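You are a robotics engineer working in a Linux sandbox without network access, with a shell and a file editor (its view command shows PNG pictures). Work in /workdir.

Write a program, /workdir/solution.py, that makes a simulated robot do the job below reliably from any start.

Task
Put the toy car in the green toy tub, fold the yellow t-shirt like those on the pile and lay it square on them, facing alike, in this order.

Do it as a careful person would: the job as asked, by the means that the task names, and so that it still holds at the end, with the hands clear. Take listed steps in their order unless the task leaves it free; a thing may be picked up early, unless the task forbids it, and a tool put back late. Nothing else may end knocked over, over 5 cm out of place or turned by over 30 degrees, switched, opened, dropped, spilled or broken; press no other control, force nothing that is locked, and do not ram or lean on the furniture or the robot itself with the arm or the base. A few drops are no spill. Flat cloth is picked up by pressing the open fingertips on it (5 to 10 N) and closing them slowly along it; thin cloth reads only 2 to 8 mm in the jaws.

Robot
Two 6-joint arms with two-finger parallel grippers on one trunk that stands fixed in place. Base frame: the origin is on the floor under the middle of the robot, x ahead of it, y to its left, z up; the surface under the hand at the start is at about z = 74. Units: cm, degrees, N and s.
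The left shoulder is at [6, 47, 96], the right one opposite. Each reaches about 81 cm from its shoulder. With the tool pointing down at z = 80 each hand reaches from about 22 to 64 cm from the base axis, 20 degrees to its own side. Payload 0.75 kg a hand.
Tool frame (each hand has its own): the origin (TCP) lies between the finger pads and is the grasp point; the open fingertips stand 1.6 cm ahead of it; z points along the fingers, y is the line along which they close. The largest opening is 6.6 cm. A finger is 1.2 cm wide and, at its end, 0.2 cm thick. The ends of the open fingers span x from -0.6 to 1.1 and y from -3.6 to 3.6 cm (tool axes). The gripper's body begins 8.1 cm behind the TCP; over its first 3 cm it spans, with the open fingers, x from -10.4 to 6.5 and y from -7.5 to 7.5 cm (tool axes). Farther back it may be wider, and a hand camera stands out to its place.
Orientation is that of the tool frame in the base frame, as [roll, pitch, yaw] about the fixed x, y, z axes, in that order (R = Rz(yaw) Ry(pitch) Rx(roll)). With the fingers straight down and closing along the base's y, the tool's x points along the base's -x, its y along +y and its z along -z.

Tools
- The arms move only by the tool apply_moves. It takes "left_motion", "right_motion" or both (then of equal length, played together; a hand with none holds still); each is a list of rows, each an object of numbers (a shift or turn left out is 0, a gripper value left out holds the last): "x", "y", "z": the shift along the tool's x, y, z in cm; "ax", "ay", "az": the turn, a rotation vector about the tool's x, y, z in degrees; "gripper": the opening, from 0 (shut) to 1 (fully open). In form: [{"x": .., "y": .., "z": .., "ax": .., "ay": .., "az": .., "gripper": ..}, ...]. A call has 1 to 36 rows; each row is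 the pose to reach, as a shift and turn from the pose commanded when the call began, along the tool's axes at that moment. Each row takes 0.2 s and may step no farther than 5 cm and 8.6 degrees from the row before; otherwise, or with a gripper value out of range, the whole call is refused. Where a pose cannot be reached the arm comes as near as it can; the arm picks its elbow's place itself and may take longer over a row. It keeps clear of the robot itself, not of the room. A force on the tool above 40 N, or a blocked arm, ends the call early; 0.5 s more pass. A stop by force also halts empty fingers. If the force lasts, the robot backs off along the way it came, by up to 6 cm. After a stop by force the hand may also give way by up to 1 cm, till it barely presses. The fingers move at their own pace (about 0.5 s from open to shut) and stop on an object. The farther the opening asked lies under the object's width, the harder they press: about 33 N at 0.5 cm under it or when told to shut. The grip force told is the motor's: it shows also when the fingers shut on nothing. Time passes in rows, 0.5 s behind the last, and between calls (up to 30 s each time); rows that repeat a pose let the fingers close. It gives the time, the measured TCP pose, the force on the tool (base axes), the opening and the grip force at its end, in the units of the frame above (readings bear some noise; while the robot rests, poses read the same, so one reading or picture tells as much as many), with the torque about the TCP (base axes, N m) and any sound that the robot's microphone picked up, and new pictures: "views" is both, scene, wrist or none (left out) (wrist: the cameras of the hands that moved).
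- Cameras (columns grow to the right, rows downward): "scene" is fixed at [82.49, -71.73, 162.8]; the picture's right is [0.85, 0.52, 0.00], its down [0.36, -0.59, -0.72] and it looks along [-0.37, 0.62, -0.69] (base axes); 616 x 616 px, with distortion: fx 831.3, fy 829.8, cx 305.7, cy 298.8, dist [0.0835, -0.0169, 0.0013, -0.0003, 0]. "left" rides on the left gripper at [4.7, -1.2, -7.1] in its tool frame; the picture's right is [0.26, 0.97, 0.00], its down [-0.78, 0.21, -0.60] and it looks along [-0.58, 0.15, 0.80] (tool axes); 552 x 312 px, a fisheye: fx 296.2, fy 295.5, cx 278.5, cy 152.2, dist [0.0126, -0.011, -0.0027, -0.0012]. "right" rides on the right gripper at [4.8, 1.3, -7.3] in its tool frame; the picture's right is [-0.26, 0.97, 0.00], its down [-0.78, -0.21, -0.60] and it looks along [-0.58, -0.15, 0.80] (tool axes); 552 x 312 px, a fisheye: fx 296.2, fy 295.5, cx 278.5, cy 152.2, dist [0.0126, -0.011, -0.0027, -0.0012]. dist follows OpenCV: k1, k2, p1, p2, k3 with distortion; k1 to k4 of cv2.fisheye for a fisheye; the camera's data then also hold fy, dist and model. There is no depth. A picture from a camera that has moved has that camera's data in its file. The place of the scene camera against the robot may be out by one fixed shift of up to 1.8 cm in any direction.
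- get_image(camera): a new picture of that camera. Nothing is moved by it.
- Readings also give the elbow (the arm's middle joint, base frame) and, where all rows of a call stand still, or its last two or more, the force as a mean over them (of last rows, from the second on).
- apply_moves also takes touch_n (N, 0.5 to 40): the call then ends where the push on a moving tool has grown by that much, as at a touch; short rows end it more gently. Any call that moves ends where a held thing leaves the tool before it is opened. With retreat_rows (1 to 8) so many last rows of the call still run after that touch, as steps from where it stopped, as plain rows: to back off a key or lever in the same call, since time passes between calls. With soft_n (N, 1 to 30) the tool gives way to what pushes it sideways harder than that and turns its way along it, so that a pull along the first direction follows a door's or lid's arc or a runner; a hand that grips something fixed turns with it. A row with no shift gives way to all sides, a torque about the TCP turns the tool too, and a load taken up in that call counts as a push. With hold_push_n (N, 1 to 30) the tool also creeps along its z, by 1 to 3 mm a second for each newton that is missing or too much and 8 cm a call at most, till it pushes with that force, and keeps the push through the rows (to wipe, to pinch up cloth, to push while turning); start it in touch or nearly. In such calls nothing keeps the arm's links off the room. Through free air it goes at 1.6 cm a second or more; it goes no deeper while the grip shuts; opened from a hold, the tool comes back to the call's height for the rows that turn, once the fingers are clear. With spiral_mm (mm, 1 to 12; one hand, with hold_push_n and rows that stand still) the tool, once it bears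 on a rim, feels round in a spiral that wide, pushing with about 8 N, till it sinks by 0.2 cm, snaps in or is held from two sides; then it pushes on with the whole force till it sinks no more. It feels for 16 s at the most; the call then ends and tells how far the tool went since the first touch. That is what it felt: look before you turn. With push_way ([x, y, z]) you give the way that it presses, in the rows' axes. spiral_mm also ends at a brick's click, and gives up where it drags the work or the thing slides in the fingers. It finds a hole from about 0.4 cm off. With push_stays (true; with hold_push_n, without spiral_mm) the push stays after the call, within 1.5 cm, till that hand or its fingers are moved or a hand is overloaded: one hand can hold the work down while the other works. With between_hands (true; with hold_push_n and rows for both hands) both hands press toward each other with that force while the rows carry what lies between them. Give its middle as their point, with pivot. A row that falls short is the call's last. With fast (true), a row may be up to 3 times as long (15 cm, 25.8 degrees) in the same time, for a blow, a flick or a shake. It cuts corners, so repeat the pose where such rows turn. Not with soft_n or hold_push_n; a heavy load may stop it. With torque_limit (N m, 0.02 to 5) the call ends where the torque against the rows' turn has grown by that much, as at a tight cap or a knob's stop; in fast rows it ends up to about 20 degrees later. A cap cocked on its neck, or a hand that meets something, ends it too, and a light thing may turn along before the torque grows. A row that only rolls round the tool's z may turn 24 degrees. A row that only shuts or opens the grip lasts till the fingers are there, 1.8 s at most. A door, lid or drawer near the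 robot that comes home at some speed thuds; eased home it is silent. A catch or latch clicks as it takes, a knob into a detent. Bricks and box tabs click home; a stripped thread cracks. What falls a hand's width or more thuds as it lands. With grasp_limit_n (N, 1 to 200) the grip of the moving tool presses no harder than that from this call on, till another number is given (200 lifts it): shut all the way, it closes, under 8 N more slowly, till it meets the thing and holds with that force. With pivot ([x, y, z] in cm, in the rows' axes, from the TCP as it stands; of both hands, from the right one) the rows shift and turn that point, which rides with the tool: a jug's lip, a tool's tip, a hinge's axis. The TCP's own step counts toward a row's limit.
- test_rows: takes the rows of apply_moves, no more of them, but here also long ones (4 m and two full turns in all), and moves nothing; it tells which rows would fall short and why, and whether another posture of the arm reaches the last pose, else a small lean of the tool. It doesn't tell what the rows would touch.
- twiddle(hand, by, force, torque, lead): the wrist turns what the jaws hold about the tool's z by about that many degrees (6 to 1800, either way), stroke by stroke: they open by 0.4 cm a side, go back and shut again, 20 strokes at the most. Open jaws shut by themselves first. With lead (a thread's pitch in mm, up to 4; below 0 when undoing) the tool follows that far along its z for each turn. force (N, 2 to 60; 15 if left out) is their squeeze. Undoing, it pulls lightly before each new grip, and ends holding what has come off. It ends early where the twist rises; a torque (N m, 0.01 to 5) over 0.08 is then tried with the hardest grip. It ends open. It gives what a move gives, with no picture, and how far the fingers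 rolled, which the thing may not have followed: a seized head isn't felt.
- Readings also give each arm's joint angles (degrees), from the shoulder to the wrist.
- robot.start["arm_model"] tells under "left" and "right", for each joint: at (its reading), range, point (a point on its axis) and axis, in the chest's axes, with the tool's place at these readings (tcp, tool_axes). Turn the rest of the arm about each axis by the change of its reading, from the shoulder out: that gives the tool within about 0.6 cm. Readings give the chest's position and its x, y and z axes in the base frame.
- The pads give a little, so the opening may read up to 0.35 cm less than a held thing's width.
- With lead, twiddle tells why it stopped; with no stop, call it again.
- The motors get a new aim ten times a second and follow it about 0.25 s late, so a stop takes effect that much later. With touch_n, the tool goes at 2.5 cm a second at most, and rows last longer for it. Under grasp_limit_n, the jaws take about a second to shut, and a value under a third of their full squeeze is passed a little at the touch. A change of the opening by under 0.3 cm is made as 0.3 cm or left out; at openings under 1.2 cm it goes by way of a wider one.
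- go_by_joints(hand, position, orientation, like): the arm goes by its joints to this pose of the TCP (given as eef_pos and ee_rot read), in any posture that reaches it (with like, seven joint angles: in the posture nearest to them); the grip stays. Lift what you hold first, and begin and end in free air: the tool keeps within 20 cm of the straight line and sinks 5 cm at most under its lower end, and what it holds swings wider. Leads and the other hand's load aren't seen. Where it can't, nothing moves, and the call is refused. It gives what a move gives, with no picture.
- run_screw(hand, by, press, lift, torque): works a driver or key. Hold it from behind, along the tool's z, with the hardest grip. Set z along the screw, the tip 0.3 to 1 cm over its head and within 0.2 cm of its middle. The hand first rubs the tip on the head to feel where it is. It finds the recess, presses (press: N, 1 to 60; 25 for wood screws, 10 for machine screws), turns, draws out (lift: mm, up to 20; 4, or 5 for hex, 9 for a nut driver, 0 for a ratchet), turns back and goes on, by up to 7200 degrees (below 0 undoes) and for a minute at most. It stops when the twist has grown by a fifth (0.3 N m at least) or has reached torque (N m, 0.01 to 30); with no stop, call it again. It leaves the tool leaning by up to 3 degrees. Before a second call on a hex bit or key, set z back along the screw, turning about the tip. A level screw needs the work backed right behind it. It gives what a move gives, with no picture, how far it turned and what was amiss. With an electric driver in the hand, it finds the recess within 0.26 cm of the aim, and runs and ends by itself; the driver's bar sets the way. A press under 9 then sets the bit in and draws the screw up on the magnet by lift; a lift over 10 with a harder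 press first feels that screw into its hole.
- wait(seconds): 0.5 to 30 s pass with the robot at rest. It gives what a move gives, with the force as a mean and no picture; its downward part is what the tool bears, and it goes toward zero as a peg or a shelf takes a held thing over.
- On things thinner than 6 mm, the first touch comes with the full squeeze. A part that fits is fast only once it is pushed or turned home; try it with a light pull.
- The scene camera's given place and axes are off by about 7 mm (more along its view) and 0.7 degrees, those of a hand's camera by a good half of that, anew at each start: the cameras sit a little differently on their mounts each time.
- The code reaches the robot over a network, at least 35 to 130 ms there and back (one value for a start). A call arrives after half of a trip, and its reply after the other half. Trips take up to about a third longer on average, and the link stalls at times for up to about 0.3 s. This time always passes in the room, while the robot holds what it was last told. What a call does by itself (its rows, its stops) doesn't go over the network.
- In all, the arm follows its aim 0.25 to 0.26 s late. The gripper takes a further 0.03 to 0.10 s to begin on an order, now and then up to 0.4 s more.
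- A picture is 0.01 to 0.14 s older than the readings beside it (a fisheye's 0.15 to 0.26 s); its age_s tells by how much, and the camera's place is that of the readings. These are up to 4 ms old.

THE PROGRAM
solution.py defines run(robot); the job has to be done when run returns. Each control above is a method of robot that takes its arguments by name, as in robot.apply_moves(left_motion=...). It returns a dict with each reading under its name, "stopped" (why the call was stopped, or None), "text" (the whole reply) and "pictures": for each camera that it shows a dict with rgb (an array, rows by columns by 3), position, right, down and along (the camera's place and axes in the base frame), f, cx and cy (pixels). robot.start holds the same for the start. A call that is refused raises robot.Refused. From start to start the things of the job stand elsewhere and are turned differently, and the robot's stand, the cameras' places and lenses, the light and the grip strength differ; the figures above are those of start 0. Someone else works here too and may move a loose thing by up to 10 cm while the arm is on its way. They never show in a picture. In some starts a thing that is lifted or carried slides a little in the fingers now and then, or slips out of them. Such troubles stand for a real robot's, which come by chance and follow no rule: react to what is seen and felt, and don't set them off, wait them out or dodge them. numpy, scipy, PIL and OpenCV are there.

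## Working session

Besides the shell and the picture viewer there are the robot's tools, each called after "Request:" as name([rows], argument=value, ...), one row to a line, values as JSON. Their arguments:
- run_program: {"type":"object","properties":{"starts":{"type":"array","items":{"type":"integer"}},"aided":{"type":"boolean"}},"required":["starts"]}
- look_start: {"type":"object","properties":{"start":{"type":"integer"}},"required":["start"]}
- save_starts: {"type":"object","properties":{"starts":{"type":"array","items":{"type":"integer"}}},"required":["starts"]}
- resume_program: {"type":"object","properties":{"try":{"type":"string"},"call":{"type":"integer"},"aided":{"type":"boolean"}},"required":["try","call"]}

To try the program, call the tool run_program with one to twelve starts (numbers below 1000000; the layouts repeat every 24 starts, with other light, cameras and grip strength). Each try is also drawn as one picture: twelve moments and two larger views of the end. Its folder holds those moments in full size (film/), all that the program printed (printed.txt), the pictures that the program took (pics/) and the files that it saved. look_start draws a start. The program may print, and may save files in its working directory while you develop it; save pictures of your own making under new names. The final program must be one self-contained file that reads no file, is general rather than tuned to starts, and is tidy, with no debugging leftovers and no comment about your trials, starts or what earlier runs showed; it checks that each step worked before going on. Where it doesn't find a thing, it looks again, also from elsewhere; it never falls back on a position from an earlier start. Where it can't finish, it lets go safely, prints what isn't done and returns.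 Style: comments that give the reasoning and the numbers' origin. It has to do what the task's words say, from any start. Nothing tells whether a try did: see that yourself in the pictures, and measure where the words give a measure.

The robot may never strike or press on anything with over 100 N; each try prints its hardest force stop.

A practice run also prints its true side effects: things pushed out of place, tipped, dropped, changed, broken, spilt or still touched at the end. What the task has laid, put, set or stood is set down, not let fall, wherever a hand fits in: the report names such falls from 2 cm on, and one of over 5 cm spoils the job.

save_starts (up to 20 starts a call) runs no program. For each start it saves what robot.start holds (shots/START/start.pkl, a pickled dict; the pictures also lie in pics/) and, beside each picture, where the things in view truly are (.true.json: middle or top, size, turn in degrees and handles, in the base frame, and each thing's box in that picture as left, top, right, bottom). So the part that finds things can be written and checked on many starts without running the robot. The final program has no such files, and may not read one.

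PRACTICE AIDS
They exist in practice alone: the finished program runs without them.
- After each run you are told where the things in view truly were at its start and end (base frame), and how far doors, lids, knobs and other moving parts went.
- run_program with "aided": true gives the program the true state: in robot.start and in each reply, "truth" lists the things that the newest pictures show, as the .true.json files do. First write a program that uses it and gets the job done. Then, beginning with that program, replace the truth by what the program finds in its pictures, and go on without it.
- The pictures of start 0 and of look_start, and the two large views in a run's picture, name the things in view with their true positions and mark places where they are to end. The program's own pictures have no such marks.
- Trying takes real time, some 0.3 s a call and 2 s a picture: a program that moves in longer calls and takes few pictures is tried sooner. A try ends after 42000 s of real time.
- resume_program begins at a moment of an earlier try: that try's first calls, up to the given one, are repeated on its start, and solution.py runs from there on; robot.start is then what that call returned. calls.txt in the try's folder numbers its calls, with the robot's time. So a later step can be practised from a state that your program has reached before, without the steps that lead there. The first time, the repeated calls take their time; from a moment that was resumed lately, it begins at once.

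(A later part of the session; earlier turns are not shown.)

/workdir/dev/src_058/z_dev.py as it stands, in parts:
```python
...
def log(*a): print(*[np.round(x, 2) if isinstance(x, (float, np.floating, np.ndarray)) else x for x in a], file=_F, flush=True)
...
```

```bash
cd /workdir && cat > /tmp/reg.py <<'E'
import glob,re,ast,numpy as np
rows=[]
for run in ('046','056','057','058'):
  for d in glob.glob(f'/workdir/runs/{run}_start*'):
    L=open(d+'/log.txt').read().split('\n'); g=lambda k:[l[len(k):].strip() for l in L if l.startswith(k)]
    n=lambda s:[float(x) for x in re.findall(r'-?\d+\.?\d*',s)]
    if not g('RESULT') or not g('TWIST'): continue
    P=ast.literal_eval(g('PARAMS')[0]); pile=n(g('PILE')[-1]); r=n(g('RESULT')[0]); tw=n(g('TWIST')[-1]); ro=n(g('ROLLS')[-1]); ln=n(g('LINE')[-1])
    s=int(d.split('start')[-1]); bias=tw[0]-pile[2]
    rows.append((np.hypot(pile[0]-6,pile[1]+47),s%24,run,pile[0],pile[1],pile[2],tw[1],ro[6],bias,ln[2],r[2],bias-r[2],r[0],r[1],len(g('OUT'))))
for r in sorted(rows): print('dist %.0f L%-2d %s x %.0f y %.0f yaw %3.0f lean %3.0f roll %3.0f bias %4.1f ln %4.1f rot %4.1f need %5.1f  a %4.1f b %4.1f n%d'%r)
E
python3 /tmp/reg.py; ls runs/058_start144 runs/058_start144/pics | head -80
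```

```text
dist 34 L12 056 x 40 y -51 yaw -20 lean  39 roll  55 bias -4.5 ln  1.5 rot  9.5 need -14.0  a -0.6 b  1.1 n0
dist 34 L12 058 x 40 y -51 yaw -20 lean  37 roll  55 bias -4.8 ln  1.0 rot  8.5 need -13.3  a -0.6 b  0.8 n1
dist 34 L12 057 x 40 y -51 yaw -20 lean  40 roll  55 bias -4.8 ln  2.5 rot  8.5 need -13.2  a -0.8 b  0.3 n0
dist 34 L8  046 x 37 y -62 yaw   1 lean   0 roll  55 bias  0.7 ln -0.0 rot -3.5 need   4.2  a  0.4 b -0.0 n0
dist 36 L21 058 x 41 y -55 yaw  19 lean  -1 roll  55 bias  2.6 ln -1.0 rot  4.0 need  -1.4  a  0.4 b  0.9 n1
dist 37 L2  057 x 37 y -68 yaw  -6 lean   0 roll  55 bias -1.5 ln -0.0 rot -1.5 need   0.0  a  0.0 b  0.9 n0
dist 38 L18 046 x 42 y -60 yaw  14 lean  -2 roll  55 bias  2.8 ln -2.0 rot -2.0 need   4.8  a -0.5 b  1.0 n0
dist 38 L18 056 x 42 y -60 yaw  14 lean  -1 roll  55 bias  2.6 ln -0.5 rot  1.5 need   1.1  a  0.3 b  0.5 n0
dist 39 L18 057 x 42 y -60 yaw  14 lean  -2 roll  55 bias  2.6 ln -2.5 rot  4.0 need  -1.4  a -0.6 b -0.1 n0
dist 39 L13 057 x 41 y -64 yaw  15 lean  -1 roll  53 bias  2.8 ln -1.0 rot  0.5 need   2.3  a  0.4 b  0.3 n0
dist 39 L13 046 x 41 y -64 yaw  15 lean  -1 roll  53 bias  2.5 ln -0.5 rot  1.0 need   1.5  a -0.2 b -0.2 n0
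dist 39 L18 058 x 42 y -60 yaw  15 lean   0 roll  55 bias  3.3 ln -0.0 rot  4.0 need  -0.7  a -0.1 b  1.2 n1
dist 39 L9  046 x 43 y -60 yaw -12 lean  12 roll  55 bias -2.8 ln  2.0 rot -4.5 need   1.7  a -0.3 b -0.3 n0
dist 39 L15 056 x 43 y -60 yaw   4 lean   1 roll  55 bias  1.1 ln  1.0 rot  3.0 need  -1.9  a -0.1 b  1.2 n0
dist 39 L9  057 x 43 y -60 yaw -12 lean  13 roll  55 bias -2.4 ln  0.5 rot -1.5 need  -0.9  a -0.2 b  0.6 n0
dist 39 L9  058 x 43 y -60 yaw -12 lean   8 roll  55 bias -2.3 ln  2.0 rot  0.5 need  -2.8  a  0.0 b -1.2 n1
dist 42 L23 057 x 42 y -67 yaw -20 lean  15 roll  55 bias -4.4 ln  1.0 rot -2.5 need  -1.9  a  0.3 b  0.7 n0
dist 42 L23 058 x 43 y -68 yaw -19 lean  10 roll  55 bias -4.6 ln  2.5 rot  0.0 need  -4.6  a  0.0 b  0.7 n1
dist 43 L19 058 x 44 y -66 yaw -13 lean   2 roll  55 bias -3.1 ln  2.0 rot -3.0 need  -0.1  a  0.6 b  0.7 n1
dist 43 L3  056 x 45 y -66 yaw  19 lean   1 roll  43 bias  3.2 ln -0.0 rot  3.5 need  -0.3  a  0.5 b  1.8 n0
dist 43 L3  058 x 45 y -66 yaw  19 lean   2 roll  39 bias  3.3 ln  1.0 rot  5.5 need  -2.2  a  0.4 b -0.1 n1
dist 43 L19 057 x 44 y -66 yaw -13 lean   6 roll  55 bias -2.8 ln  2.0 rot -7.0 need   4.2  a -0.0 b  1.4 n0
dist 43 L3  046 x 45 y -66 yaw  19 lean   1 roll  39 bias  3.1 ln -0.0 rot  2.5 need   0.6  a  0.7 b -0.0 n0
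dist 43 L19 056 x 45 y -66 yaw -13 lean   2 roll  55 bias -2.3 ln  2.5 rot -2.0 need  -0.3  a  0.1 b  0.2 n0
dist 43 L20 058 x 49 y -54 yaw   3 lean   0 roll  55 bias  1.1 ln -0.0 rot  2.0 need  -0.9  a  0.1 b  0.8 n1
dist 44 L19 046 x 45 y -67 yaw -13 lean   3 roll  55 bias -3.2 ln  1.0 rot -1.0 need  -2.2  a  0.1 b -0.7 n0
dist 45 L10 056 x 46 y -67 yaw  -5 lean   0 roll  55 bias -1.3 ln -0.0 rot  1.5 need  -2.8  a -0.1 b -0.1 n0
dist 45 L0  057 x 47 y -66 yaw -18 lean  24 roll  55 bias -4.1 ln  2.5 rot  1.5 need  -5.6  a  0.1 b  1.1 n0
dist 45 L0  058 x 47 y -67 yaw -19 lean  22 roll  55 bias -4.4 ln  1.0 rot  0.0 need  -4.4  a -0.1 b  0.5 n2
dist 45 L0  046 x 47 y -67 yaw -18 lean  24 roll  55 bias -3.9 ln  2.5 rot -2.5 need  -1.4  a -0.3 b  0.0 n0
dist 45 L0  056 x 47 y -67 yaw -18 lean  26 roll  55 bias -3.7 ln  2.0 rot -4.0 need   0.3  a -0.0 b  1.1 n0
dist 47 L1  057 x 51 y -60 yaw   9 lean  -1 roll  34 bias  2.2 ln -1.5 rot  5.0 need  -2.8  a -0.4 b  0.4 n0
dist 47 L1  056 x 51 y -60 yaw   9 lean   0 roll  39 bias  2.2 ln -0.5 rot -3.5 need   5.7  a  0.0 b  2.0 n0
dist 47 L5  046 x 50 y -63 yaw  19 lean   0 roll  27 bias  3.5 ln -0.5 rot  4.0 need  -0.5  a  0.7 b -0.5 n0
dist 47 L1  058 x 51 y -60 yaw   9 lean   0 roll  35 bias  1.9 ln -0.5 rot -3.5 need   5.4  a  0.7 b -0.1 n1
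dist 48 L5  057 x 51 y -63 yaw  19 lean   0 roll  23 bias  3.3 ln -0.5 rot -0.5 need   3.8  a  0.7 b  0.3 n0
dist 49 L17 057 x 52 y -64 yaw   7 lean   0 roll  30 bias  1.6 ln -0.0 rot -1.0 need   2.6  a  0.5 b  1.0 n0
dist 49 L22 056 x 50 y -70 yaw  14 lean   0 roll  17 bias  2.8 ln  0.5 rot  2.5 need   0.3  a  0.7 b  1.9 n0
dist 49 L11 056 x 48 y -73 yaw  28 lean  -1 roll   9 bias  3.4 ln -1.5 rot -1.5 need   4.9  a  0.9 b  1.6 n0
dist 49 L17 058 x 52 y -64 yaw   8 lean   0 roll  30 bias  1.3 ln -0.0 rot  2.0 need  -0.7  a  0.2 b  0.3 n1
dist 50 L11 046 x 48 y -74 yaw  28 lean   0 roll   9 bias  3.0 ln -0.5 rot  2.0 need   1.0  a  0.6 b -1.8 n0
dist 52 L7  046 x 57 y -57 yaw   6 lean   5 roll  35 bias  1.8 ln  1.0 rot  0.0 need   1.8  a -0.9 b -2.3 n0
dist 52 L6  058 x 52 y -72 yaw   8 lean  -1 roll  11 bias  2.2 ln -1.5 rot -0.5 need   2.7  a -0.2 b  0.4 n1
dist 52 L6  057 x 52 y -72 yaw   8 lean   0 roll  12 bias  2.0 ln -0.0 rot  4.0 need  -2.0  a  1.0 b  1.6 n0
dist 52 L7  056 x 57 y -56 yaw   5 lean  10 roll  47 bias  1.2 ln -0.0 rot -0.5 need   1.7  a  0.2 b  0.7 n0
dist 52 L6  046 x 52 y -72 yaw   8 lean   0 roll  12 bias  1.8 ln -0.5 rot -0.5 need   2.3  a  0.3 b -2.6 n0
runs/058_start144:
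calls.txt
film
film.png
log.txt
pics
printed.txt
solution.py
top_016_tub.png
top_018_car.png
top_032_tub.png
top_037_pile.png
top_039_side-1.png
top_049_side-1.png
top_061_side-1.png
top_063_side1.png
top_073_side1.png
top_085_side1.png
top_087_strip.png
top_102_strip.png
top_106_pile.png
top_108_packet.png
top_116_lined.png
top_136_packet.png
top_160_laid.png
top_161_end.png
top_163_side.png
top_170_laid.png
top_171_end.png
top_173_side.png

runs/058_start144/pics:
000_left.json
000_left.png
000_right.json
000_right.png
000_scene.json
000_scene.png
002_right.json
002_right.png
004_right.json
004_right.png
007_right.json
007_right.png
009_right.json
009_right.png
013_left.json
013_left.png
016_left.json
016_left.png
017_scene.json
017_scene.png
019_left.json
019_left.png
021_left.json
021_left.png
024_left.json
024_left.png
031_scene.json
031_scene.png
036_scene.json
036_scene.png
038_left.json
038_left.png
041_scene.json
041_scene.png
042_right.json
042_right.png
044_right.json
044_right.png
047_right.json
047_right.png
060_right.json
060_right.png
063_right.json
063_right.png
077_right.json
077_right.png
079_right.json
079_right.png
```

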